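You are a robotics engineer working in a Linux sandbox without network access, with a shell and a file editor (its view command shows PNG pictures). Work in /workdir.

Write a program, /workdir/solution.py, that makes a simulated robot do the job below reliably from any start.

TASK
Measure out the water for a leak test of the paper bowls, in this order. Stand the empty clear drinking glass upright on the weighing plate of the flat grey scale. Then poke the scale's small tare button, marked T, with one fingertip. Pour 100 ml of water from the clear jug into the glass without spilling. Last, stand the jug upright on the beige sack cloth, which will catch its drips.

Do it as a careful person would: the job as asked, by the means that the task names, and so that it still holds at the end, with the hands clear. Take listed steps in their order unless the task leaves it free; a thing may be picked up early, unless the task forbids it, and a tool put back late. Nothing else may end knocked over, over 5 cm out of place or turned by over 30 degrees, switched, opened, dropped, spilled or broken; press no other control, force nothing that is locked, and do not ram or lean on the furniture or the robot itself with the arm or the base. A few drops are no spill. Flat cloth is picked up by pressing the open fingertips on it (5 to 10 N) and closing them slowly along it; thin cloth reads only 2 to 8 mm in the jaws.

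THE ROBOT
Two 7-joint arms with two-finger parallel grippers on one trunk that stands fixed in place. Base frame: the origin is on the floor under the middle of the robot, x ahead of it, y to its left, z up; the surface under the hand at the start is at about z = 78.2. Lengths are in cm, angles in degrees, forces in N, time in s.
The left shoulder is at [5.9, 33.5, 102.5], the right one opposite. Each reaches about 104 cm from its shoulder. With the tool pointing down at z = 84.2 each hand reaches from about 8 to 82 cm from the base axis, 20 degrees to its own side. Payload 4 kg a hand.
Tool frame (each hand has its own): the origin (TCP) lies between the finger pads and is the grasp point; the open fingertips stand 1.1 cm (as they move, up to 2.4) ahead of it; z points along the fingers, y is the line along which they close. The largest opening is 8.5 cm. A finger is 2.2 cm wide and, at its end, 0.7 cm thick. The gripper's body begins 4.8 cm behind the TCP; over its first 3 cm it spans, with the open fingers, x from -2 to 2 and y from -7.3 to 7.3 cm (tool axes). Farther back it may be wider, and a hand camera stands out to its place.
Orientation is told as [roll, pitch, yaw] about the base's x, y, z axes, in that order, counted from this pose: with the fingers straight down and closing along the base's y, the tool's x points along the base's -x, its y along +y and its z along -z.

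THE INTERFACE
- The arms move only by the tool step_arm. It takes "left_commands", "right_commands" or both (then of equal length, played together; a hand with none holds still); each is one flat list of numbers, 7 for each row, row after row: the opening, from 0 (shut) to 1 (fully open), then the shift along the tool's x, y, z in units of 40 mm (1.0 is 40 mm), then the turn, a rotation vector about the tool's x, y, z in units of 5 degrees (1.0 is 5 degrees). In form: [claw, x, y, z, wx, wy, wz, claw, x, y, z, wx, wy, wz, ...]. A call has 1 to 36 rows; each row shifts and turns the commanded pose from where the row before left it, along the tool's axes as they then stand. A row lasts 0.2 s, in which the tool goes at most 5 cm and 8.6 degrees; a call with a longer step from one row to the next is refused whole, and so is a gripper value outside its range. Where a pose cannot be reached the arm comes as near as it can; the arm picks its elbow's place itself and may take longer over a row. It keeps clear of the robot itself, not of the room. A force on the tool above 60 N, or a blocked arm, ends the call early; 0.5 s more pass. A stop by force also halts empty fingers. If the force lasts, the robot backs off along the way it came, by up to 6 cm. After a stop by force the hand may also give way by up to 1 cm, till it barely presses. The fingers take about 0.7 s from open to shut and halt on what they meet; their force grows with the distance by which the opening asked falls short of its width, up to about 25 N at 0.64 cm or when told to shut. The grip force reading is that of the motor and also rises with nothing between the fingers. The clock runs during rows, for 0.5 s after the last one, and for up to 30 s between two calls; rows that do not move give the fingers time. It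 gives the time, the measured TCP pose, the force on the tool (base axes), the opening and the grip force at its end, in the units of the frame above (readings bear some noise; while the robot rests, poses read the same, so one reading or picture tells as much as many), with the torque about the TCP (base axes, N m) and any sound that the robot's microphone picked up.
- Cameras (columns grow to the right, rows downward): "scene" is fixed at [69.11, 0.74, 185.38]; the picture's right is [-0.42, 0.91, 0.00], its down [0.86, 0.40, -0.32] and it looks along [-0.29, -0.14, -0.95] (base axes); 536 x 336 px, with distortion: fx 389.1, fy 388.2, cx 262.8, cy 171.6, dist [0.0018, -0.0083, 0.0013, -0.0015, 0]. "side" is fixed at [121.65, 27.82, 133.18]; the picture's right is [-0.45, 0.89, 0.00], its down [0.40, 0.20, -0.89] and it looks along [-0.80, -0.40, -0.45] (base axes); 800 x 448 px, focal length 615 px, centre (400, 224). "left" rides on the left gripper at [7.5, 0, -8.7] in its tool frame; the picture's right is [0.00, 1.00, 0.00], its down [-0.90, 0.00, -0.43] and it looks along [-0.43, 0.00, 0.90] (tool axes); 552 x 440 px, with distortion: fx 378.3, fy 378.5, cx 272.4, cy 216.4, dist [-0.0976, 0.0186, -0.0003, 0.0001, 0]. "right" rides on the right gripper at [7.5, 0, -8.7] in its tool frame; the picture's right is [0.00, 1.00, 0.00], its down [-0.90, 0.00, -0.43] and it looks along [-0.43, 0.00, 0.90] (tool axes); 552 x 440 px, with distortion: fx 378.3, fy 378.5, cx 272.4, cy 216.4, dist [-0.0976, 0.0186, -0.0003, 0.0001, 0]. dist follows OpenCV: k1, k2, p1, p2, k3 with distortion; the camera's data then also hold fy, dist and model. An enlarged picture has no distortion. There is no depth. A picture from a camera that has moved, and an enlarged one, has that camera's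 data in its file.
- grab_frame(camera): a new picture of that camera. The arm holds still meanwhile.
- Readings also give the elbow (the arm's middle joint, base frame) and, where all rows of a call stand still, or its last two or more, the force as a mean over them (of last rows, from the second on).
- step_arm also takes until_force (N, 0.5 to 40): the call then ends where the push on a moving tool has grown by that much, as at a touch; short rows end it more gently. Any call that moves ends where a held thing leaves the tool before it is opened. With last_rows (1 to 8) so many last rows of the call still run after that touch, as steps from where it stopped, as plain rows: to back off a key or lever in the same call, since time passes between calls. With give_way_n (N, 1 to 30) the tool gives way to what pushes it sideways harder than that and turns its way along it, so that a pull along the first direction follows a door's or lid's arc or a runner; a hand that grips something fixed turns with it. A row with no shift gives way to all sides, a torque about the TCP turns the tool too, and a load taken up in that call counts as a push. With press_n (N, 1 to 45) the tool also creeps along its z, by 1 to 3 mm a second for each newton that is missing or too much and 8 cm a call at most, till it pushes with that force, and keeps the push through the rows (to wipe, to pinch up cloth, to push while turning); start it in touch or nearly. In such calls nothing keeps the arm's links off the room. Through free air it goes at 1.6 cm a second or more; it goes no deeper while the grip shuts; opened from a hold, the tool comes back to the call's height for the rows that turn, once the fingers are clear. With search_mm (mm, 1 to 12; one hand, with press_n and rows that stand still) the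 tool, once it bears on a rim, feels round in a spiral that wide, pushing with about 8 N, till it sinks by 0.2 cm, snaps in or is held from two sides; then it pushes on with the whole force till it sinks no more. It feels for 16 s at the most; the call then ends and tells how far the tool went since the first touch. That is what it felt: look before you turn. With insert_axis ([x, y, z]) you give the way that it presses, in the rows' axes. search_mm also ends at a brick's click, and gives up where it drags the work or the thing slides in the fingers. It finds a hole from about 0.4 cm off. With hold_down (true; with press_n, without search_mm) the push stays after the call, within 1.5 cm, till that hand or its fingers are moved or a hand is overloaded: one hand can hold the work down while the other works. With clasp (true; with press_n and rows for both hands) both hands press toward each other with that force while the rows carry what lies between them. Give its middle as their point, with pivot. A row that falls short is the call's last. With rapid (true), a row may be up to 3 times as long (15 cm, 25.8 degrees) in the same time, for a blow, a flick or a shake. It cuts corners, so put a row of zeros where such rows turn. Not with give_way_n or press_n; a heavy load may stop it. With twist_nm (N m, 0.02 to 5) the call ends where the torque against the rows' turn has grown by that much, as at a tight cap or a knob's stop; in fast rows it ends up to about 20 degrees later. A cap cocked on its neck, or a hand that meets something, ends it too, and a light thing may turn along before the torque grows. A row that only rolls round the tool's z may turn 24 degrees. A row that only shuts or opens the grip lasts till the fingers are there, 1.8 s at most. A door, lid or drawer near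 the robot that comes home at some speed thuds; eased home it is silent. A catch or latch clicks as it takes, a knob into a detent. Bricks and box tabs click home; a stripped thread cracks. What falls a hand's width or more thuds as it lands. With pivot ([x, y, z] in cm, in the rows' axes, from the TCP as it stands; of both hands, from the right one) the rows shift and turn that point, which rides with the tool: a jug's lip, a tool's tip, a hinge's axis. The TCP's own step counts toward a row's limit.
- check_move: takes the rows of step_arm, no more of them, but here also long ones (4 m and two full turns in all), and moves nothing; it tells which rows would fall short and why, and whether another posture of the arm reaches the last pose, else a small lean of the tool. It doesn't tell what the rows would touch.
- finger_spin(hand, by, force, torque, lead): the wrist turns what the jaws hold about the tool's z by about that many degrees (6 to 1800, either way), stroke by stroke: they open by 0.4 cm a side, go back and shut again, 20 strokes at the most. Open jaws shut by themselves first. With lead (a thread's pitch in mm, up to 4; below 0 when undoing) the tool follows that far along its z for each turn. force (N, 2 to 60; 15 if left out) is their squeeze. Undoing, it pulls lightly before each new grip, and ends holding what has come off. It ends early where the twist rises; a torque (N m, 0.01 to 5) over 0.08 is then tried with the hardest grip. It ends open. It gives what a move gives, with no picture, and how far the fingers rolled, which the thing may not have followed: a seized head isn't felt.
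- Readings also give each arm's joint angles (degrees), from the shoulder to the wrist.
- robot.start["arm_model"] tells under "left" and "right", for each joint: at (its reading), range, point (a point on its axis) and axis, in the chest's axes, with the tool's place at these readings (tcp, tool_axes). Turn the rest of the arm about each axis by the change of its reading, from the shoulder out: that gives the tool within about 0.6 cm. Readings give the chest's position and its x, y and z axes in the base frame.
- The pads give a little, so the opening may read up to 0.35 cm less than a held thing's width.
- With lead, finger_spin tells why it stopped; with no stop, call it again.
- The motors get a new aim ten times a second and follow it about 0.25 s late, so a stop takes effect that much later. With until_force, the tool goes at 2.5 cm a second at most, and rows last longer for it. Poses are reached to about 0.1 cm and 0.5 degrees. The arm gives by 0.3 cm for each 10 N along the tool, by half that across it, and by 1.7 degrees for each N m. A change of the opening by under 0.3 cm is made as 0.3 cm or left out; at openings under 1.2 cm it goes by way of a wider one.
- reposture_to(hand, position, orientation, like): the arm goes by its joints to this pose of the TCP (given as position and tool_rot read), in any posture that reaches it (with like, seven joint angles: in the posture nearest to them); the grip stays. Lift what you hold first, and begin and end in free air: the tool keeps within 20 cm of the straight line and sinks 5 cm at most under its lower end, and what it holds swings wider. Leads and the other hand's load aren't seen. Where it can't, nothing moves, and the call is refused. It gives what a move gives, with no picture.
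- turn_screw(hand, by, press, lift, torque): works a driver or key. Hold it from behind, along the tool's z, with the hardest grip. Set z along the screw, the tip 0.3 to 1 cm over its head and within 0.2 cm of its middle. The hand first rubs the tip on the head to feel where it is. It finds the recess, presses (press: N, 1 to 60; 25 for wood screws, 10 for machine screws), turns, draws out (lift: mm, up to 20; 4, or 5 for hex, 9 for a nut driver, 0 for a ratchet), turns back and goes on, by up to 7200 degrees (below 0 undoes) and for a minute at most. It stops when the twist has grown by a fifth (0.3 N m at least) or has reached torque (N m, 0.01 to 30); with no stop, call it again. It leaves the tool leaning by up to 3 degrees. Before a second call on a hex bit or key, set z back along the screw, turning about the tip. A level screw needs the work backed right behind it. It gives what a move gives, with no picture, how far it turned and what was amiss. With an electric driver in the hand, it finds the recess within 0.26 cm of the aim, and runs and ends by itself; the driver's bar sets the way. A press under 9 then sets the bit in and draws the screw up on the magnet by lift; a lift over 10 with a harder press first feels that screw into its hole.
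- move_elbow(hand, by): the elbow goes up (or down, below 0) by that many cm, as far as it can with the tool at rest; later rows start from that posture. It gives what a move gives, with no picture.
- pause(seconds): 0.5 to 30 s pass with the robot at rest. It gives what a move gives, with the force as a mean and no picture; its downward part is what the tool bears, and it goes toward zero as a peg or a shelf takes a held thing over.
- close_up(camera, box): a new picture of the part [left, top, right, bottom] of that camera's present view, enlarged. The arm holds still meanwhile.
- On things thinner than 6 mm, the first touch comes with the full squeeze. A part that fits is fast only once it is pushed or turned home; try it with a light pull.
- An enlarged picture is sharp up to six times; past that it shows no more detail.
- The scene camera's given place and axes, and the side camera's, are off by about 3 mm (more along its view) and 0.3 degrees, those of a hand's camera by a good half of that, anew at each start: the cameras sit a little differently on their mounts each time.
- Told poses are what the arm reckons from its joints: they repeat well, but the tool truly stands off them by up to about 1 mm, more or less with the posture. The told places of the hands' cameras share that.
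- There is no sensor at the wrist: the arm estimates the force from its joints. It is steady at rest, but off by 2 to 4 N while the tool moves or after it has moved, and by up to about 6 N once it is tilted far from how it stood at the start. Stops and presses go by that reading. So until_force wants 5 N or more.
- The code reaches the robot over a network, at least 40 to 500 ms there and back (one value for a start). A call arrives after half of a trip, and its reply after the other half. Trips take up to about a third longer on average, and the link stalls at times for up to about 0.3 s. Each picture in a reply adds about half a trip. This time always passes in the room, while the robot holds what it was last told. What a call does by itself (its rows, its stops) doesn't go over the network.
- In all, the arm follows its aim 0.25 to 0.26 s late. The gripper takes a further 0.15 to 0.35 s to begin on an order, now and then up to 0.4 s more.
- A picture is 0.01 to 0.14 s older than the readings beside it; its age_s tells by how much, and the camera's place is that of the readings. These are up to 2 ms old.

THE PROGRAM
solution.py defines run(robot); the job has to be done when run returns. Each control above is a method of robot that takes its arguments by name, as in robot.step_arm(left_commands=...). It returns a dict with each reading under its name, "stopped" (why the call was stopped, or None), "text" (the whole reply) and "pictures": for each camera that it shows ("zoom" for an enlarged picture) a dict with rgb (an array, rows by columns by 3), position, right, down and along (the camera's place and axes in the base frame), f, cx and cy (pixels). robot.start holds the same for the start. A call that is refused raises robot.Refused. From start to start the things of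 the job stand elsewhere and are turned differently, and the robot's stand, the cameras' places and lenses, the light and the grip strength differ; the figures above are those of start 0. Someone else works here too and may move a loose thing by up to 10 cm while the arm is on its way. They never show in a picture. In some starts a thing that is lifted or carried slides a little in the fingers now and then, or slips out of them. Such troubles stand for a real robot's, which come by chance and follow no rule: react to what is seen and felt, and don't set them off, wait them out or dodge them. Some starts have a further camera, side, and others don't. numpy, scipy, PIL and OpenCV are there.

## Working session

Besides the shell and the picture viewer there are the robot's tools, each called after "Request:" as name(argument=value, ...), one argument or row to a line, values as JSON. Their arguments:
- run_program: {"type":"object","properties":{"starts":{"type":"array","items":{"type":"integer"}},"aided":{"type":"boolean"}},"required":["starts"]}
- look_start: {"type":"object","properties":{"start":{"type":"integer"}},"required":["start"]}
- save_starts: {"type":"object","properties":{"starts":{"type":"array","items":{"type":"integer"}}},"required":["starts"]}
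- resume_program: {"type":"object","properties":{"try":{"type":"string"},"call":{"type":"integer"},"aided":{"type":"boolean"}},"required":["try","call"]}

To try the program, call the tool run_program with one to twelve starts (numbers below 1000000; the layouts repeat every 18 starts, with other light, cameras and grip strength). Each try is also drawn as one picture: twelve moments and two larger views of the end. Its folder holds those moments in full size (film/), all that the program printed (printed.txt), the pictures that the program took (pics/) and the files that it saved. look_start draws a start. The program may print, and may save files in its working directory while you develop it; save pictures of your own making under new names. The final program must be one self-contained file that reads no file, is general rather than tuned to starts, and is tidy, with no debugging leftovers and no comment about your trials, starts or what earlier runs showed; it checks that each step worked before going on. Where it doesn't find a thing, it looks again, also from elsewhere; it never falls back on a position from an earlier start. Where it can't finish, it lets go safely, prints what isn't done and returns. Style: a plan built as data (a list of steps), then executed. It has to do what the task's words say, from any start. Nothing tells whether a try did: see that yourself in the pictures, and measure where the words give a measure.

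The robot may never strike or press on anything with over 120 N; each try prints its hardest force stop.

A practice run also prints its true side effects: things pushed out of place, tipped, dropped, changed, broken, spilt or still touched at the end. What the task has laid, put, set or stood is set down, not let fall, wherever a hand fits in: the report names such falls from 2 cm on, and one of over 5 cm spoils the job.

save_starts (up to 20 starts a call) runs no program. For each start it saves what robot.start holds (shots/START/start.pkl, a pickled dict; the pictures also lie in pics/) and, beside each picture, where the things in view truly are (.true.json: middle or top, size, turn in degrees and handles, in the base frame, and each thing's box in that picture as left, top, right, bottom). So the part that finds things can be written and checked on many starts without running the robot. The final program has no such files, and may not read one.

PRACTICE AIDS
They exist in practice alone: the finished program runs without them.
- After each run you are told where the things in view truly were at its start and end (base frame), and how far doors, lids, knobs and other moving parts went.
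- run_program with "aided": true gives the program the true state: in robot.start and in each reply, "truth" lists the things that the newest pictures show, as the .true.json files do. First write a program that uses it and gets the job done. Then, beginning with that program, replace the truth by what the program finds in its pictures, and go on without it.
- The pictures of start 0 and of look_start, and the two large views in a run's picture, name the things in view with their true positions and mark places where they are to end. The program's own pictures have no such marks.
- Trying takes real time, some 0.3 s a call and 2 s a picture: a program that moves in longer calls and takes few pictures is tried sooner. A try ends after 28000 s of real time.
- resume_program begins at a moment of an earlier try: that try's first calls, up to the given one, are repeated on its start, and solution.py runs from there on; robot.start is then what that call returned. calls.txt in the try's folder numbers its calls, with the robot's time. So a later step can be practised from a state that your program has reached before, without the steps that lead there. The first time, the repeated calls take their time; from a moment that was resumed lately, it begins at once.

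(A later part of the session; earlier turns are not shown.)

```bash
cd /workdir; cat runs/011_start14/log.txt | sed 's/\. / /g; s/\.\]/]/g' | tr -s ' ' | grep -v '^ 20 \|^ 0 \|every row' | sed 's/like.*got//' | cut -c1-170 | awk '/^==/{printf "\n"} {printf "%s |",$0}' | sed 's/dt //g; s/miss //g'
```

```text
== -30 0 [38.3 0 ]  [ 3 30 7 73 -46 72 -114] | 40 2.8 0.1 [ 8 14 -13 117 -68 5 -69] [ 16 -32 143] | 60 2.4 0.1 [ -2 16 -49 131 -54 -38 -81] [ 17 -34 143] | 85 3.3 0.1 [ 26 24 -46 138 -60 -79 -77] [ 21 -26 141] | back 0.1 [ 3 30 8 74 -46 71 -114] |
== -30 0 [38.3 10 ]  [ 14 31 7 71 -45 65 -123] | 40 2.9 0.2 [ 45 18 16 110 -38 5 -112] [ 16 -24 142] | 60 2.6 0.1 [ 92 24 53 122 -44 -14 -110] [ 6 -16 141] | 85 3.4 0.1 [112 36 59 125 -65 -35 -93] [ -2 -10 136] | back 0.1 [ 16 32 12 71 -48 66 -122] |
== -30 0 [48.3 0 ]  [ 2 47 9 43 -47 82 -123] | 40 2.8 0.1 [ 13 24 -1 101 -53 14 -82] [ 23 -30 141] | 60 2.4 0.1 [ 4 23 -31 118 -46 -27 -80] [ 22 -32 141] | 85 3.0 0.1 [ 23 26 -30 128 -46 -64 -77] [ 23 -27 141] | back 0.1 [ 2 46 10 44 -47 82 -123] |
== -30 0 [48.3 10 ]  [ 10 48 7 41 -44 76 -132] | 40 3.0 0.1 [ 32 28 9 94 -38 12 -107] [ 23 -23 140] | 60 2.4 0.1 [ 64 27 32 109 -39 -11 -108] [ 15 -16 140] | 85 3.1 0.1 [ 90 36 48 117 -51 -34 -98] [ 7 -8 137] | back 0.1 [ 9 47 4 42 -41 75 -132] |
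== -30 35 [38.3 0 ]  [ -24 37 -43 72 -14 61 -134] | 40 2.6 0.1 [ -7 16 -30 117 -7 2 -128] [ 17 -35 143] | 60 2.5 0.1 [ 53 10 16 133 -37 -25 -103] [ 11 -27 144] | 85 3.3 0.1 [ 75 17 15 140 -56 -60 -90] [ 10 -21 143] | back 0.1 [ -25 37 -44 72 -13 60 -134] |
== -30 35 [38.3 10 ]  [ -13 38 -45 70 -7 55 -146] | 40 2.8 0.1 [ 36 18 4 110 13 4 -161] [ 17 -26 142] | 60 2.6 0.1 [ 100 29 66 122 -8 -10 -149] [ 3 -12 139] | 85 5.0 0.1 [112 36 60 125 -65 -34 -93] [ -3 -9 136] | back 0.1 [ 14 31 8 72 -45 65 -123] |
== -30 35 [48.3 0 ]  [ -11 50 -31 42 -14 75 -135] | 40 3.4 0.2 [ -3 26 -24 100 -6 9 -125] [ 24 -34 140] | 60 2.4 0.1 [ 40 20 15 119 -15 -18 -120] [ 17 -24 142] | 85 3.0 0.1 [ 68 24 29 130 -37 -47 -99] [ 13 -17 141] | back 0.1 [ -13 50 -38 42 -8 74 -138] |
== -30 35 [48.3 10 ]  [ -1 51 -30 40 -12 71 -143] | 40 2.8 0.1 [ 21 28 -7 93 2 11 -143] [ 25 -26 140] | 60 2.6 0.1 [ 74 31 47 109 -2 -8 -149] [ 13 -12 138] | 85 4.3 0.1 [ 95 40 58 117 -45 -28 -108] [ 4 -6 134] | back 0.1 [ 7 48 -4 40 -35 75 -135] |
== -30 60 [38.3 0 ]  [ -33 47 -70 71 13 61 -152] | 40 2.6 0.1 [ -10 16 -34 116 22 3 -156] [ 17 -36 143] | 60 2.7 0.1 [ 74 12 42 133 -27 -22 -115] [ 9 -25 144] | 85 3.2 0.1 [101 22 49 140 -50 -49 -99] [ 4 -17 141] | back 0.1 [ -31 44 -64 71 6 60 -147] |
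== -30 60 [38.3 10 ]  [ -20 46 -66 70 15 56 -160] | 40 3.0 0.1 [ 36 18 5 110 13 4 -162] [ 17 -26 142] | 60 3.3 0.1 [ 100 29 66 122 -9 -10 -149] [ 3 -12 139] | 85 5.0 0.1 [111 35 58 125 -65 -35 -92] [ -2 -10 137] | back 0.1 [ 14 31 8 72 -46 65 -123] |
== -30 60 [48.3 0 ]  [ -18 56 -60 42 12 75 -146] | 40 2.8 0.1 [ -9 28 -34 100 24 10 -152] [ 25 -37 140] | 60 2.4 0.1 [ 55 21 34 119 6 -16 -144] [ 15 -21 142] | 85 3.2 0.1 [ 88 32 59 131 -22 -39 -121] [ 8 -10 138] | back 0.1 [ -17 54 -54 43 7 73 -144] |
== -30 60 [48.3 10 ]  [ -7 56 -57 40 14 70 -153] | 40 2.8 0.1 [ 16 29 -15 93 25 11 -164] [ 26 -28 139] | 60 2.7 0.1 [ 74 31 48 109 4 -9 -155] [ 13 -12 138] | 85 4.4 0.1 [ 97 41 62 117 -41 -26 -112] [ 3 -5 134] | back 0.2 [ 6 48 -5 41 -34 74 -135] |
== -45 35 [38.3 0 ]  [ -45 29 -58 91 -12 47 -143] | 40 3.1 0.1 [ 59 7 40 127 16 -0 -168] [ 10 -28 144] | 60 2.6 0.1 [ 113 32 89 134 -6 -9 -157] [ -2 -12 138] | 85 5.3 0.1 [121 37 72 134 -81 -34 -85] [ -6 -11 136] | back 0.1 [ 18 20 35 93 -55 67 -111] |
== -45 35 [38.3 10 ]  [ -30 28 -55 91 -6 40 -157] | right hand would fall short: row 12, 13, 14, 15, 16, 17 (row 12: the arm would meet the robot's body; short by 1.3 cm and 5.0 degrees; another posture of the arm reaches | 40 2.6 0.0 [ 82 18 54 119 11 5 -176] [ 9 -20 142] | 60 2.2 1.6 [ 110 35 79 121 3 4 -176] [ -1 -9 136] | 85 0.8 8.4 [ 110 35 79 121 3 4 -176] [ -1 -9 136] | back 13.6 [ 110 35 79 121 3 4 -176] |
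== -45 35 [48.3 0 ]  [ -26 37 -40 70 -12 55 -143] | 40 2.6 0.1 [ 20 18 4 110 7 4 -154] [ 18 -29 142] | 60 2.6 0.1 [ 85 29 66 122 -10 -10 -148] [ 9 -12 139] | 85 5.0 0.1 [ 97 35 59 126 -65 -35 -93] [ 4 -8 137] | back 0.1 [ -1 31 8 72 -46 65 -123] |
== -45 35 [48.3 10 ]  [ -15 37 -39 70 -8 50 -154] | right hand would fall short: row 13, 14, 15, 16, 17 (row 13: the arm would meet the robot's body; short by 0.3 cm and 1.0 degrees; another posture of the arm reaches the | 40 2.4 0.0 [ 48 23 25 103 9 8 -168] [ 18 -21 141] | 60 2.6 0.1 [ 93 41 70 110 -14 2 -156] [ 5 -5 134] | 85 7.8 0.1 [ 99 101 129 109 -92 52 -103] [ 1 8 94] | back 0.1 [ 42 55 92 73 -98 100 -118] |
```

```bash
cd /workdir; ls; ls src dev runs; cat src/10_head.py src/20_arm.py
```

```text
__pycache__
dev
pics
runs
shots
solution.py
src
start0
dev:
a.png
b.png
base.py
build.sh
e1.py
e2.py
e3.py
m.py
mont.py
summ.py
sweep.py
t.py
vis.py

runs:
002_start0
003_start1
004_start1
005_start2
006_start2
007_start2
008_start3
009_start3
010_start14
011_start14

src:
10_head.py
20_arm.py
30_view.py
50_plans.py
"""Measure 100 ml of water: glass on the scale, tare, pour from the jug, jug on the cloth.

Lengths are in cm, angles in degrees, forces in N. A pose is a pair (position, rotation matrix).
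"""
import math
from collections import namedtuple

import cv2
import numpy as np
from scipy.optimize import least_squares
from scipy.spatial.transform import Rotation

X, Y, UP = np.eye(3)
TABLE = 78.2

# The hand, in its tool frame.
FINGERS_DOWN = np.diag([-1.0, 1.0, -1.0])
CAMERA_AT = np.array([7.5, 0.0, -8.7])
CAMERA_AXES = np.column_stack([[0, 1, 0], [-0.9025, 0, -0.4305], [-0.4305, 0, 0.9025]])
OPEN_FINGERTIP = np.array([0.0, 4.55, 1.1])

# The glass.
GLASS_HEIGHT = 9.2
GLASS_RIM = 3.82
GLASS_GRIP_DEPTH = 2.4

# The scale: origin in the middle of its top, x from the display to the weighing plate.
SCALE_TOP = TABLE + 1.8
SCALE_HALF = np.array([11.0, 8.5])
PLATE_AT = np.array([1.8, 0.0, 0.0])
BUTTON_AT = np.array([-8.6, -5.5, 0.3])

# The jug: origin in the middle of its foot, x toward the handle.
JUG_HEIGHT = 21.0
JUG_RADIUS = 6.0
JUG_LIP = np.array([-6.5, 0.0, 21.0])
JUG_BAR = np.array([10.1, 0.0, 13.5])

TARGET_GRAMS = 100


class Trouble(Exception):
    """A step did not work; it may be tried again."""


# ---------------------------------------------------------------- geometry

def unit(v):
    v = np.asarray(v, float)
    return v / np.linalg.norm(v)


def turn(axis, degrees):
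    return cv2.Rodrigues(unit(axis) * math.radians(degrees))[0]


def turn_vector(rotation):
    return Rotation.from_matrix(rotation).as_rotvec()


def angle_between(a, b):
    return math.degrees(np.linalg.norm(turn_vector(a.T @ b)))


def heading(degrees):
    return np.array([math.cos(math.radians(degrees)), math.sin(math.radians(degrees)), 0.0])


def bearing(v):
    return math.degrees(math.atan2(v[1], v[0]))


def wrap(degrees):
    return (degrees + 180.0) % 360.0 - 180.0


def at_height(point, z):
    return np.array([point[0], point[1], z], float)


def level_distance(a, b):
    return math.hypot(a[0] - b[0], a[1] - b[1])


def compose(outer, inner):
    return outer[0] + outer[1] @ inner[0], outer[1] @ inner[1]


def invert(pose):
    return -pose[1].T @ pose[0], pose[1].T


def place(pose, points):
    return np.asarray(points, float) @ pose[1].T + pose[0]


def shifted(pose, by):
    return pose[0] + by, pose[1]


def between(start, end, step, angle):
    """Poses from just after start to end, at most step cm and angle degrees apart."""
    spin = turn_vector(start[1].T @ end[1])
    count = max(1, math.ceil(np.linalg.norm(end[0] - start[0]) / step),
                math.ceil(math.degrees(np.linalg.norm(spin)) / angle))
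    return [(start[0] + (end[0] - start[0]) * k / count, start[1] @ cv2.Rodrigues(spin * k / count)[0])
            for k in range(1, count + 1)]


def subdivide(start, poses, step, angle):
    fine = []
    for pose in poses:
        fine += between(start, pose, step, angle)
        start = pose
    return fine


def tool_axes(z, x):
    z = unit(z)
    x = unit(x - z * (x @ z))
    return np.column_stack([x, np.cross(z, x), z])


def view_pose(eye, target, down):
    """The tool pose that has the hand's camera at eye, looking at target."""
    along = unit(target - eye)
    down = unit(down - along * (down @ along))
    axes = Rotation.from_matrix(np.column_stack([np.cross(down, along), down, along]) @ CAMERA_AXES.T).as_matrix()
    return eye - axes @ CAMERA_AT, axes


# ---------------------------------------------------------------- the arms

class Chain:
    """One arm's kinematics, used to choose postures that keep clear of the joints' limits."""

    ROOM_WEIGHT = np.array([0.5, 1.0, 0.5, 1.5, 0.5, 1.5, 0.5])

    def __init__(self, start, hand):
        model = start["arm_model"][hand]
        chest = np.array(start["chest axes"], float).T
        origin = np.array(start["chest position"], float)
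        self.rest = np.radians(model["at"])
        self.low, self.high = np.radians(model["range"]).T
        self.points = np.array(model["point"]) @ chest.T + origin
        self.axes = np.array([unit(chest @ axis) for axis in model["axis"]])
        self.tool = (chest @ model["tcp"] + origin,
                     Rotation.from_matrix(chest @ np.array(model["tool_axes"]).T).as_matrix())
        self.cross = np.array([np.cross(np.eye(3), axis) for axis in self.axes])
        self.cross_squared = self.cross @ self.cross
        self.shoulder = self.points[1]

    def forward(self, joints):
        """The tool's pose, and a point on each joint's axis with that axis."""
        change = (joints - self.rest)[:, None, None]
        turns = np.eye(3) + np.sin(change) * self.cross + (1 - np.cos(change)) * self.cross_squared
        shift, spin = np.zeros(3), np.eye(3)
        points, axes = np.empty((7, 3)), np.empty((7, 3))
        for k in range(7):
            points[k], axes[k] = spin @ self.points[k] + shift, spin @ self.axes[k]
            spin = spin @ turns[k]
            shift = points[k] - spin @ self.points[k]
        return compose((shift, spin), self.tool), points, axes

    def solve(self, pose, joints, settling=0):
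        """Joints near the given ones that reach the pose, or None. Settling rounds raise the elbow."""
        for k in range(settling + 15):
            (position, spin), points, axes = self.forward(joints)
            miss = np.r_[(pose[0] - position) / 30, cv2.Rodrigues(pose[1] @ spin.T)[0].ravel()]
            size = np.linalg.norm(miss)
            if size < 4e-3 and k > max(0, settling):
                return joints
            jacobian = np.vstack([np.cross(axes, position - points).T / 30, axes.T])
            inverse = jacobian.T @ np.linalg.inv(jacobian @ jacobian.T + 1e-3 * np.eye(6))
            wish = np.zeros(7)
            if k <= settling:
                wish = 0.2 * (np.clip(0.5 - (joints - self.low), 0, 1) - np.clip(0.5 - (self.high - joints), 0, 1))
            if k < settling:
                wish[:3] += np.cross(axes[:3], points[3] - points[:3])[:, 2] / 140
            step = inverse @ (miss * min(1.0, 0.5 / max(size, 1e-9)) - jacobian @ wish) + wish
            joints = np.clip(joints + step, self.low, self.high)
        return None

    def room(self, joints):
        """How far a posture is from the limits and from a low elbow, in weighted degrees."""
        free = np.degrees(np.minimum(joints - self.low, self.high - joints)) * self.ROOM_WEIGHT
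        elbow = self.forward(joints)[1][3]
        return min(free.min(), math.degrees(joints[3]) - 15, 2 * (elbow[2] - self.shoulder[2] - 5))

    def postures(self, pose):
        """The distinct elbow-up postures that reach the pose."""
        wrist = pose[0] - 31 * pose[1][:, 2] - self.shoulder
        if not 22 < np.linalg.norm(wrist) < 74:
            return []
        swing = math.atan2(wrist[1], wrist[0]) * self.axes[0][2]
        found = []
        for roll in (-2.0, 0.0, 2.0):
            seeds = [np.array([swing, 0.3, 0.0, 1.7, roll, bend, twist])
                     for bend in (-1.1, 1.1) for twist in (-2.6, -1.3, 0.0, 1.3, 2.6)]
            seeds.sort(key=lambda seed: angle_between(self.forward(seed)[0][1], pose[1]))
            for seed in seeds[:2]:
                joints = self.solve(pose, seed, settling=25)
                if joints is not None and all(np.abs(joints - other)[4:].max() > 1 for other in found):
                    found.append(joints)
        return found

    def trace(self, joints, poses):
        """The least room met on the way through the poses; very low if one is out of reach."""
        least = self.room(joints)
        for pose in subdivide(self.forward(joints)[0], poses, 4.0, 10.0):
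            joints = self.solve(pose, joints)
            if joints is None:
                return -100.0
            least = min(least, self.room(joints))
        return least


class Arm:
    """Moves of one hand, each checked against the readings."""

    def __init__(self, link, hand):
        self.link, self.hand = link, hand
        self.chain = Chain(link.robot.start, hand)
        self.opening = 1.0

    def reading(self, name):
        return self.link.readings[f"{self.hand}_{name}"]

    @property
    def pose(self):
        spin = Rotation.from_euler("xyz", self.reading("tool_rot"), degrees=True).as_matrix()
        return np.array(self.reading("position"), float), spin @ FINGERS_DOWN

    @property
    def joints(self):
        return np.radians(self.reading("joint angles"))

    @property
    def width(self):
        return self.reading("width")

    def rows(self, poses, start):
        rows = []
        for pose in poses:
            shift, spin = compose(invert(start), pose)
            rows.append([self.opening, *(shift / 4), *(np.degrees(turn_vector(spin)) / 5)])
            start = pose
        return rows

    def send(self, call, rows, **options):
        return self.link.call(call, **{f"{self.hand}_commands": [float(v) for row in rows for v in row]}, **options)

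    def follow(self, poses, step=3.5, angle=7.0, start=None, **options):
        """Go through the poses at step cm and angle degrees a row. Tells why it stopped early, if it did."""
        start = start or self.pose
        rows = self.rows(subdivide(start, poses, step, angle), start)
        for first in range(0, len(rows), 36):
            stopped = self.send("step_arm", rows[first:first + 36], **options)["stopped"]
            if stopped:
                return stopped
        return None

    def miss(self, pose):
        """How far the tool is from a pose; four degrees count as one cm."""
        return max(np.linalg.norm(self.pose[0] - pose[0]), angle_between(self.pose[1], pose[1]) / 4)

    def go(self, poses, step=3.5, angle=7.0, within=0.4, **options):
        """Like follow, but the last pose has to be reached."""
        stopped = self.follow(poses, step, angle, **options)
        for _ in range(2):
            if not stopped and within < self.miss(poses[-1]) < 3.0:
                stopped = self.follow(poses[-1:], step, angle, **options)
        if stopped or self.miss(poses[-1]) > max(2 * within, 0.5):
            raise Trouble(f"the {self.hand} hand did not get there: {stopped or 'out of reach'}")

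    def can_follow(self, poses):
        """Whether the robot itself finds all of these poses in reach from where it is."""
        try:
            reply = self.send("check_move", self.rows(poses, self.pose))
        except self.link.robot.Refused:
            return False
        return "every row is in reach" in reply["text"]

    def rise(self, height):
        if self.pose[0][2] < height - 0.5:
            self.follow([(at_height(self.pose[0], height), self.pose[1])])

    def swing(self, pose, joints):
        """Go through free air to a pose, in the given posture. Tells whether it got there."""
        if np.abs(joints - self.joints)[3:].max() < 0.6 and self.chain.trace(self.joints, [pose]) > 10:
            self.follow([pose])
        else:
            angles = Rotation.from_matrix(pose[1] @ FINGERS_DOWN).as_euler("xyz", degrees=True)
            try:
                self.link.call("reposture_to", hand=self.hand, position=pose[0].tolist(),
                               orientation=angles.tolist(), like=np.degrees(joints).tolist())
            except self.link.robot.Refused:
                if self.can_follow([pose]):
                    self.follow([pose])
        return self.miss(pose) < 1.5

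    def ranked(self, ways, enough=20.0):
        """The ways (lists of poses) that the arm can take, best first, each as (index, starting posture).

        Room beyond enough counts for little, and earlier ways and nearer postures are preferred.
        """
        found = []
        for index, way in enumerate(ways):
            for joints in self.chain.postures(way[0]):
                room = self.chain.trace(joints, way[1:])
                if room > 2:
                    travel = np.abs(joints - self.joints).max()
                    found.append((min(room, enough) + 0.05 * room - 0.5 * index - travel, index, joints))
        return [item[1:] for item in sorted(found, key=lambda item: -item[0])]

    def begin(self, ways):
        """Swing to the start of the best of these ways and tell its index."""
        for index, joints in self.ranked(ways)[:6]:
            way = ways[index]
            if self.swing(way[0], joints) and (len(way) == 1 or self.can_follow(way[1:])):
                return index
        raise Trouble(f"the {self.hand} arm finds no way")

    def grip(self, opening):
        self.opening = opening
        self.send("step_arm", [[opening, 0, 0, 0, 0, 0, 0]] * 3)
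        return self.width


class Link:
    """The robot's controls, with the newest readings kept."""

    def __init__(self, robot):
        self.robot = robot
        self.readings = robot.start

    def call(self, name, **arguments):
        reply = getattr(self.robot, name)(**arguments)
        if "left_position" in reply:
            self.readings = reply
        return reply

    def picture(self, camera):
        return View(self.call("grab_frame", camera=camera)["pictures"][camera], camera)

    def close_up(self, view, points):
        """An enlarged picture of the part of a view that shows the points; None if they lie outside it."""
        pixels = view.project(points)
        low = np.maximum(pixels.min(axis=0), 0).astype(int)
        high = np.minimum(pixels.max(axis=0) + 1, view.size).astype(int)
        if (high - low).min() < 12:
            return None
        reply = self.call("close_up", camera=view.camera, box=[*low.tolist(), *high.tolist()])
        return View(reply["pictures"]["zoom"], view.camera)
```

```bash
cd /workdir; cat src/30_view.py src/50_plans.py; cat dev/build.sh; cat dev/e3.py; cat dev/base.py
```

```text
# ---------------------------------------------------------------- pictures

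class View:
    """A picture with its camera's geometry."""

    def __init__(self, picture, camera):
        self.camera = camera
        self.rgb = np.ascontiguousarray(picture["rgb"])
        self.size = np.array(self.rgb.shape[1::-1])
        self.eye = np.array(picture["position"], float)
        self.axes = np.array([picture["right"], picture["down"], picture["along"]], float)
        self.focal = np.array([picture["f"], picture.get("fy", picture["f"])], float)
        self.centre = np.array([picture["cx"], picture["cy"]], float)
        self.distortion = np.array(picture.get("dist", np.zeros(5)), float)

    def project(self, points):
        local = (np.asarray(points, float) - self.eye) @ self.axes.T
        depth = np.maximum(local[..., 2], 1e-3)
        x, y = np.clip(local[..., 0] / depth, -3, 3), np.clip(local[..., 1] / depth, -3, 3)
        k1, k2, p1, p2, k3 = self.distortion
        r2 = np.minimum(x * x + y * y, 2.0)
        radial = 1 + r2 * (k1 + r2 * (k2 + r2 * k3))
        bent = np.stack([x * radial + 2 * p1 * x * y + p2 * (r2 + 2 * x * x),
                         y * radial + p1 * (r2 + 2 * y * y) + 2 * p2 * x * y], axis=-1)
        return bent * self.focal + self.centre


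# ---------------------------------------------------------------- ways for the jug

CARRY_HEIGHT = 4.5
POUR_YAW = -30.0


def jug_axes(yaw, tilt=0.0):
    """The jug's axes with its handle toward yaw, tipped over its spout by tilt."""
    return turn(UP, yaw) @ turn(Y, -tilt)


def handle_grip(side, slant, camera):
    """The tool's pose in the jug's frame: one finger through the loop, the other outside the bar.

    The hand comes from one side, slanting down. It leans away from the jug by as much as the
    jug's weight turns the bar in the jaws, so that the jug hangs upright.
    """
    along = np.array([0.0, side * math.cos(math.radians(slant)), -math.sin(math.radians(slant))])
    return JUG_BAR, turn(Y, 15) @ turn(UP, -5 * side) @ tool_axes(along, camera * UP)


def way_to_handle(jug, grip):
    """Tool poses from high over the jug, down beside the handle and sideways into its loop."""
    side = math.copysign(1.0, grip[1][1, 2])
    offsets = ([3.0, -12 * side, 17.0], [1.0, -8 * side, 4.0], [0.5, -5 * side, 1.0], [0.0, 0.0, 0.0])
    return [compose(jug, shifted(grip, np.array(offset))) for offset in offsets]


def carry_way(start, start_yaw, spot, end, end_yaw):
    """Upright jug poses from start to end; the jug is turned over the spot between them."""
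    count = math.ceil(abs(end_yaw - start_yaw) / 30)
    height = TABLE + CARRY_HEIGHT
    poses = [(at_height(start, height), jug_axes(start_yaw))]
    if count > 2:
        poses += [(at_height(spot, height), jug_axes(yaw)) for yaw in np.linspace(start_yaw, end_yaw, count + 1)]
    return poses + [(at_height(end, height), jug_axes(end_yaw))]


def pouring_pose(mouth, yaw, tilt):
    """The jug's pose at a tilt: the more it tips, the nearer its lip comes to the glass's mouth."""
    back = np.interp(tilt, [0, 25, 45, 56, 70, 85], [13.0, 9.0, 3.5, 1.4, 1.2, 1.4])
    over = np.interp(tilt, [0, 25, 45, 56, 70, 85], [14.5, 12.0, 7.0, 4.0, 2.6, 2.2])
    axes = jug_axes(yaw, tilt)
    return mouth + heading(yaw) * back + UP * over - axes @ JUG_LIP, axes


#!/bin/bash
# build.sh [extra dev files]: parts + extras -> solution.py
cd /workdir; cat src/*.py "$@" > solution.py; python3 -m py_compile solution.py
def swivel(ch, q, pose, deg):
    for k in range(int(abs(deg) / 3)):
        (p, R), P, Z = ch.forward(q)
        J = np.vstack([np.cross(Z, p - P).T / 30, Z.T]); n = np.linalg.svd(J)[2][-1]
        v = (np.cross(Z[:3], P[3] - P[:3]).T @ n[:3]); ax = unit(P[5] - P[1]); r = np.cross(ax, P[3] - P[1])
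        rate = v @ r / (r @ r)
        q2 = ch.solve(pose, q + n * math.radians(3) * np.sign(deg) / rate)
        if q2 is None: break
        q = q2
    return q
def run(robot):
    L = Link(robot); A = Arm(L, 'right'); B = Arm(L, 'left'); ch = A.chain
    out = open('log.txt', 'w')
    B.go([(np.array([35, 45, 115.]), FINGERS_DOWN @ turn(UP, -40))])
    A.rise(118)
    g = handle_grip(1, 50, -1)
    for py, sw in ((-30, 0), (-30, 35), (-30, 60), (-45, 35)):
        for mouth in ([38.3, 0], [38.3, 10], [48.3, 0], [48.3, 10]):
            mouth = at_height(mouth, 89.2)
            way = [compose(pouring_pose(mouth, py, t), g) for t in range(0, 90, 5)]
            top = shifted(way[0], UP * 12)
            Q = [q for q in ch.postures(top) if q[5] > 0]
            if not Q: print(py, sw, mouth, 'none', file=out); continue
            q = swivel(ch, Q[0], top, sw)
            angles = Rotation.from_matrix(top[1] @ FINGERS_DOWN).as_euler("xyz", degrees=True)
            try: L.call("reposture_to", hand='right', position=top[0].tolist(), orientation=angles.tolist(), like=np.degrees(q).tolist())
            except robot.Refused as e: print('refused', e, file=out); continue
            print('==', py, sw, mouth[:2], 'like', np.degrees(q).round(), 'got', np.degrees(A.joints).round(), file=out)
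            A.follow([way[0]])
            print('  ', A.send('check_move', A.rows(way[1:], A.pose))['text'][:200], file=out)
            for k in (0, 4, 8, 12, 17):
                t0 = L.readings['clock']
                if k: A.follow(way[prev + 1:k + 1], 2, 2.5)
                prev = k
                print('   %2d dt %.1f miss %.1f' % (k * 5, L.readings['clock'] - t0, A.miss(way[k])), np.degrees(A.joints).round(), np.round(A.reading('elbow')), file=out)
            A.follow(way[::-1][1:] + [top])
            print('   back', round(A.miss(top), 1), np.degrees(A.joints).round(), file=out)
    out.close()
import math
import numpy as np
import cv2
from scipy.spatial.transform import Rotation as Rot

UP = np.array([0.0, 0.0, 1.0])
DOWN_POSE = np.diag([-1.0, 1.0, -1.0])

def rot(axis, deg):
    a = np.asarray(axis, float)
    return Rot.from_rotvec(a / np.linalg.norm(a) * math.radians(deg)).as_matrix()

def from_rpy(rpy):
    return Rot.from_euler('xyz', rpy, degrees=True).as_matrix() @ DOWN_POSE

def to_rpy(R):
    return [float(v) for v in Rot.from_matrix(R @ DOWN_POSE).as_euler('xyz', degrees=True)]

def heading(deg):
    return np.array([math.cos(math.radians(deg)), math.sin(math.radians(deg)), 0.0])

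def tool_pose(z, x):
    z = np.asarray(z, float); z = z / np.linalg.norm(z)
    x = np.asarray(x, float); x = x - z * (x @ z); x /= np.linalg.norm(x)
    return np.column_stack([x, np.cross(z, x), z])

class Bot:
    def __init__(s, robot):
        s.r = robot; s.last = robot.start
        s.claw = {'left': 1.0, 'right': 1.0}
    def pose(s, h):
        return np.array(s.last[h + '_position'], float), from_rpy(s.last[h + '_tool_rot'])
    def call(s, name, **kw):
        d = getattr(s.r, name)(**kw)
        if 'left_position' in d: s.last = d
        if d.get('stopped'): print('STOPPED', d['stopped'])
        return d
    def rows(s, h, way, v=3.0, w=6.0, start=None):
        p, R = start or s.pose(h)
        out = []
        for q, Q in way:
            q = np.asarray(q, float)
            rv = Rot.from_matrix(R.T @ Q).as_rotvec()
            n = max(1, math.ceil(np.linalg.norm(q - p) / v), math.ceil(math.degrees(np.linalg.norm(rv)) / w))
            d = (q - p) / n; dR = Rot.from_rotvec(rv / n).as_matrix()
            for i in range(n):
                out.append([s.claw[h], *(R.T @ d / 4), *(np.degrees(rv) / n / 5)])
                R = R @ dR
            p = q
        return out
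    def go(s, h, way, v=3.0, w=6.0, **kw):
        rows = s.rows(h, way, v, w)
        for i in range(0, len(rows), 36):
            d = s.call('step_arm', **{h + '_commands': [float(x) for r in rows[i:i + 36] for x in r]}, **kw)
            if d.get('stopped'): break
        return d
    def grip(s, h, c, n=2):
        s.claw[h] = c
        return s.call('step_arm', **{h + '_commands': [c, 0, 0, 0, 0, 0, 0] * n})
    def show(s, h, tag=''):
        d = s.last
        print(tag, 't', d['clock'], 'p', d[h + '_position'], 'r', d[h + '_tool_rot'], 'F', d[h + '_ft_force'], 'T', d[h + '_wrist_torque'], 'w', d[h + '_width'], 'g', d[h + '_finger_force'], 'q', d[h + '_joint angles'])

def truth(d, name):
    for t in (d['truth']['things'] if isinstance(d['truth'], dict) else d['truth']):
        if t['name'] == name: return t

def project(pic, P):
    P = np.asarray(P, float) - pic['position']
    z = P @ pic['along']; x = P @ pic['right'] / z; y = P @ pic['down'] / z
    if 'dist' in pic:
        k1, k2, p1, p2, k3 = pic['dist']; r2 = x * x + y * y
        g = 1 + r2 * (k1 + r2 * (k2 + r2 * k3))
        x, y = x * g + 2 * p1 * x * y + p2 * (r2 + 2 * x * x), y * g + p1 * (r2 + 2 * y * y) + 2 * p2 * x * y
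    return np.stack([pic['f'] * x + pic['cx'], pic.get('fy', pic['f']) * y + pic['cy']], -1)

def zoom_at(robot, cam, pic, P, half):
    c = project(pic, P); h = pic['f'] * half / ((np.asarray(P) - pic['position']) @ pic['along'])
    H, W = pic['rgb'].shape[:2]
    box = [int(max(0, c[0] - h)), int(max(0, c[1] - h)), int(min(W, c[0] + h)), int(min(H, c[1] + h))]
    return robot.close_up(camera=cam, box=box)['pictures']['zoom']

class Chain:
    def __init__(s, start, h):
        m = start['arm_model'][h]
        s.at = np.radians(m['at']); s.lim = np.radians(m['range'])
        A = np.array(start['chest axes'], float).T; c = np.array(start['chest position'], float)
        s.pt = np.array(m['point']) @ A.T + c
        s.ax = np.array(m['axis']) @ A.T; s.ax /= np.linalg.norm(s.ax, axis=1)[:, None]
        s.tcp = A @ m['tcp'] + c; s.R = Rot.from_matrix(A @ np.array(m['tool_axes']).T).as_matrix()
        s.K = np.array([[[0, -a[2], a[1]], [a[2], 0, -a[0]], [-a[1], a[0], 0]] for a in s.ax]); s.K2 = s.K @ s.K
    def fk(s, q):
        d = q - s.at
        Rs = np.eye(3) + np.sin(d)[:, None, None] * s.K + (1 - np.cos(d))[:, None, None] * s.K2
        R = np.eye(3); t = np.zeros(3); P = np.empty((7, 3)); Z = np.empty((7, 3))
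        for i in range(7):
            P[i] = R @ s.pt[i] + t; Z[i] = R @ s.ax[i]
            R = R @ Rs[i]; t = P[i] - R @ s.pt[i]
        return R @ s.tcp + t, R @ s.R, P, Z
    def ik(s, p, R, q, n=60, margin=4, lift=0.0):
        q = np.array(q, float); lo = s.lim[:, 0] + math.radians(margin); hi = s.lim[:, 1] - math.radians(margin)
        for it in range(n):
            a, A, P, Z = s.fk(q)
            e = np.r_[(p - a) / 30, cv2.Rodrigues(R @ A.T)[0].ravel()]
            err = np.linalg.norm(e)
            if err < 2e-3 and (it > 12 or not lift): break
            J = np.vstack([np.cross(Z, a - P).T / 30, Z.T])
            e *= min(1, 0.5 / max(err, 1e-9))
            g = np.zeros(7)
            if lift and it < n - 15:
                g[:3] = np.cross(Z[:3], P[3] - P[:3])[:, 2] / 42 * lift
                mid = (q - (lo + hi) / 2) / ((hi - lo) / 2); g -= 0.3 * mid ** 9
            free = np.ones(7)
            for k in range(3):
                Jf = J * free; Ji = Jf.T @ np.linalg.inv(Jf @ Jf.T + 1e-3 * np.eye(6))
                dq = Ji @ e + (g * free - Ji @ (Jf @ g))
                hit = ((q + dq < lo) & (q <= lo + 1e-6)) | ((q + dq > hi) & (q >= hi - 1e-6))
                if not hit.any(): break
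                free[hit] = 0
            q = np.clip(q + dq, lo, hi)
        a, A, P, Z = s.fk(q)
        return q, np.linalg.norm(np.r_[(p - a) / 30, cv2.Rodrigues(R @ A.T)[0].ravel()]), P

def jug_true(d):
    from scipy.optimize import least_squares
    J = truth(d, 'water jug')
    if not J: return None
    c = np.array(J['centre']); v = np.array(J['handles'][0]) - c
    def f(w):
        R = Rot.from_euler('xyz', w, degrees=True).as_matrix()
        ext = abs(R[2]) @ [17.5, 11.9, 21.0]
        return np.r_[(R @ [8.03, 0, 2.9] - v) / 0.04, ((w[2] - J['yaw'] + 180) % 360 - 180) / (0.3 if J['tilt'] < 55 else 30), (math.degrees(math.acos(min(1, R[2, 2]))) - J['tilt']) / 0.3, (ext - (J['foot_top_z'][1] - J['foot_top_z'][0])) / 0.05]
    y0 = J['yaw']
    best = min((least_squares(f, [a, -J['tilt'] * sg, y0]) for a in (-5, 5) for sg in (1, -1)), key=lambda r: r.cost)
    R = Rot.from_euler('xyz', best.x, degrees=True).as_matrix()
    return c - R @ [2.2, 0, 10.5], R

def jugR(yaw, tilt=0): return rot(UP, yaw) @ rot([0, 1, 0], -tilt)
def grip_in_jug(side, slant, cam, beta=15, az=10):
    z = np.array([0, side * math.cos(math.radians(slant)), -math.sin(math.radians(slant))])
    return rot([0, 1, 0], beta) @ rot(UP, side * az) @ tool_pose(z, cam * UP)
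def fmt(v, n=1): return '[' + ' '.join(f'{x:.{n}f}' for x in v) + ']'

CAM_AT = np.array([7.5, 0, -8.7])
CAM_AXES = np.column_stack([[0, 1, 0], [-0.9025, 0, -0.4305], [-0.4305, 0, 0.9025]])
def view_pose(eye, target, down):
    a = np.asarray(target, float) - eye; a /= np.linalg.norm(a)
    d = np.asarray(down, float); d = d - a * (d @ a); d /= np.linalg.norm(d)
    R = Rot.from_matrix(np.column_stack([np.cross(d, a), d, a]) @ CAM_AXES.T).as_matrix()
    return eye - R @ CAM_AT, R
def tip_pose(p, R, local): return p - R @ local, R
```

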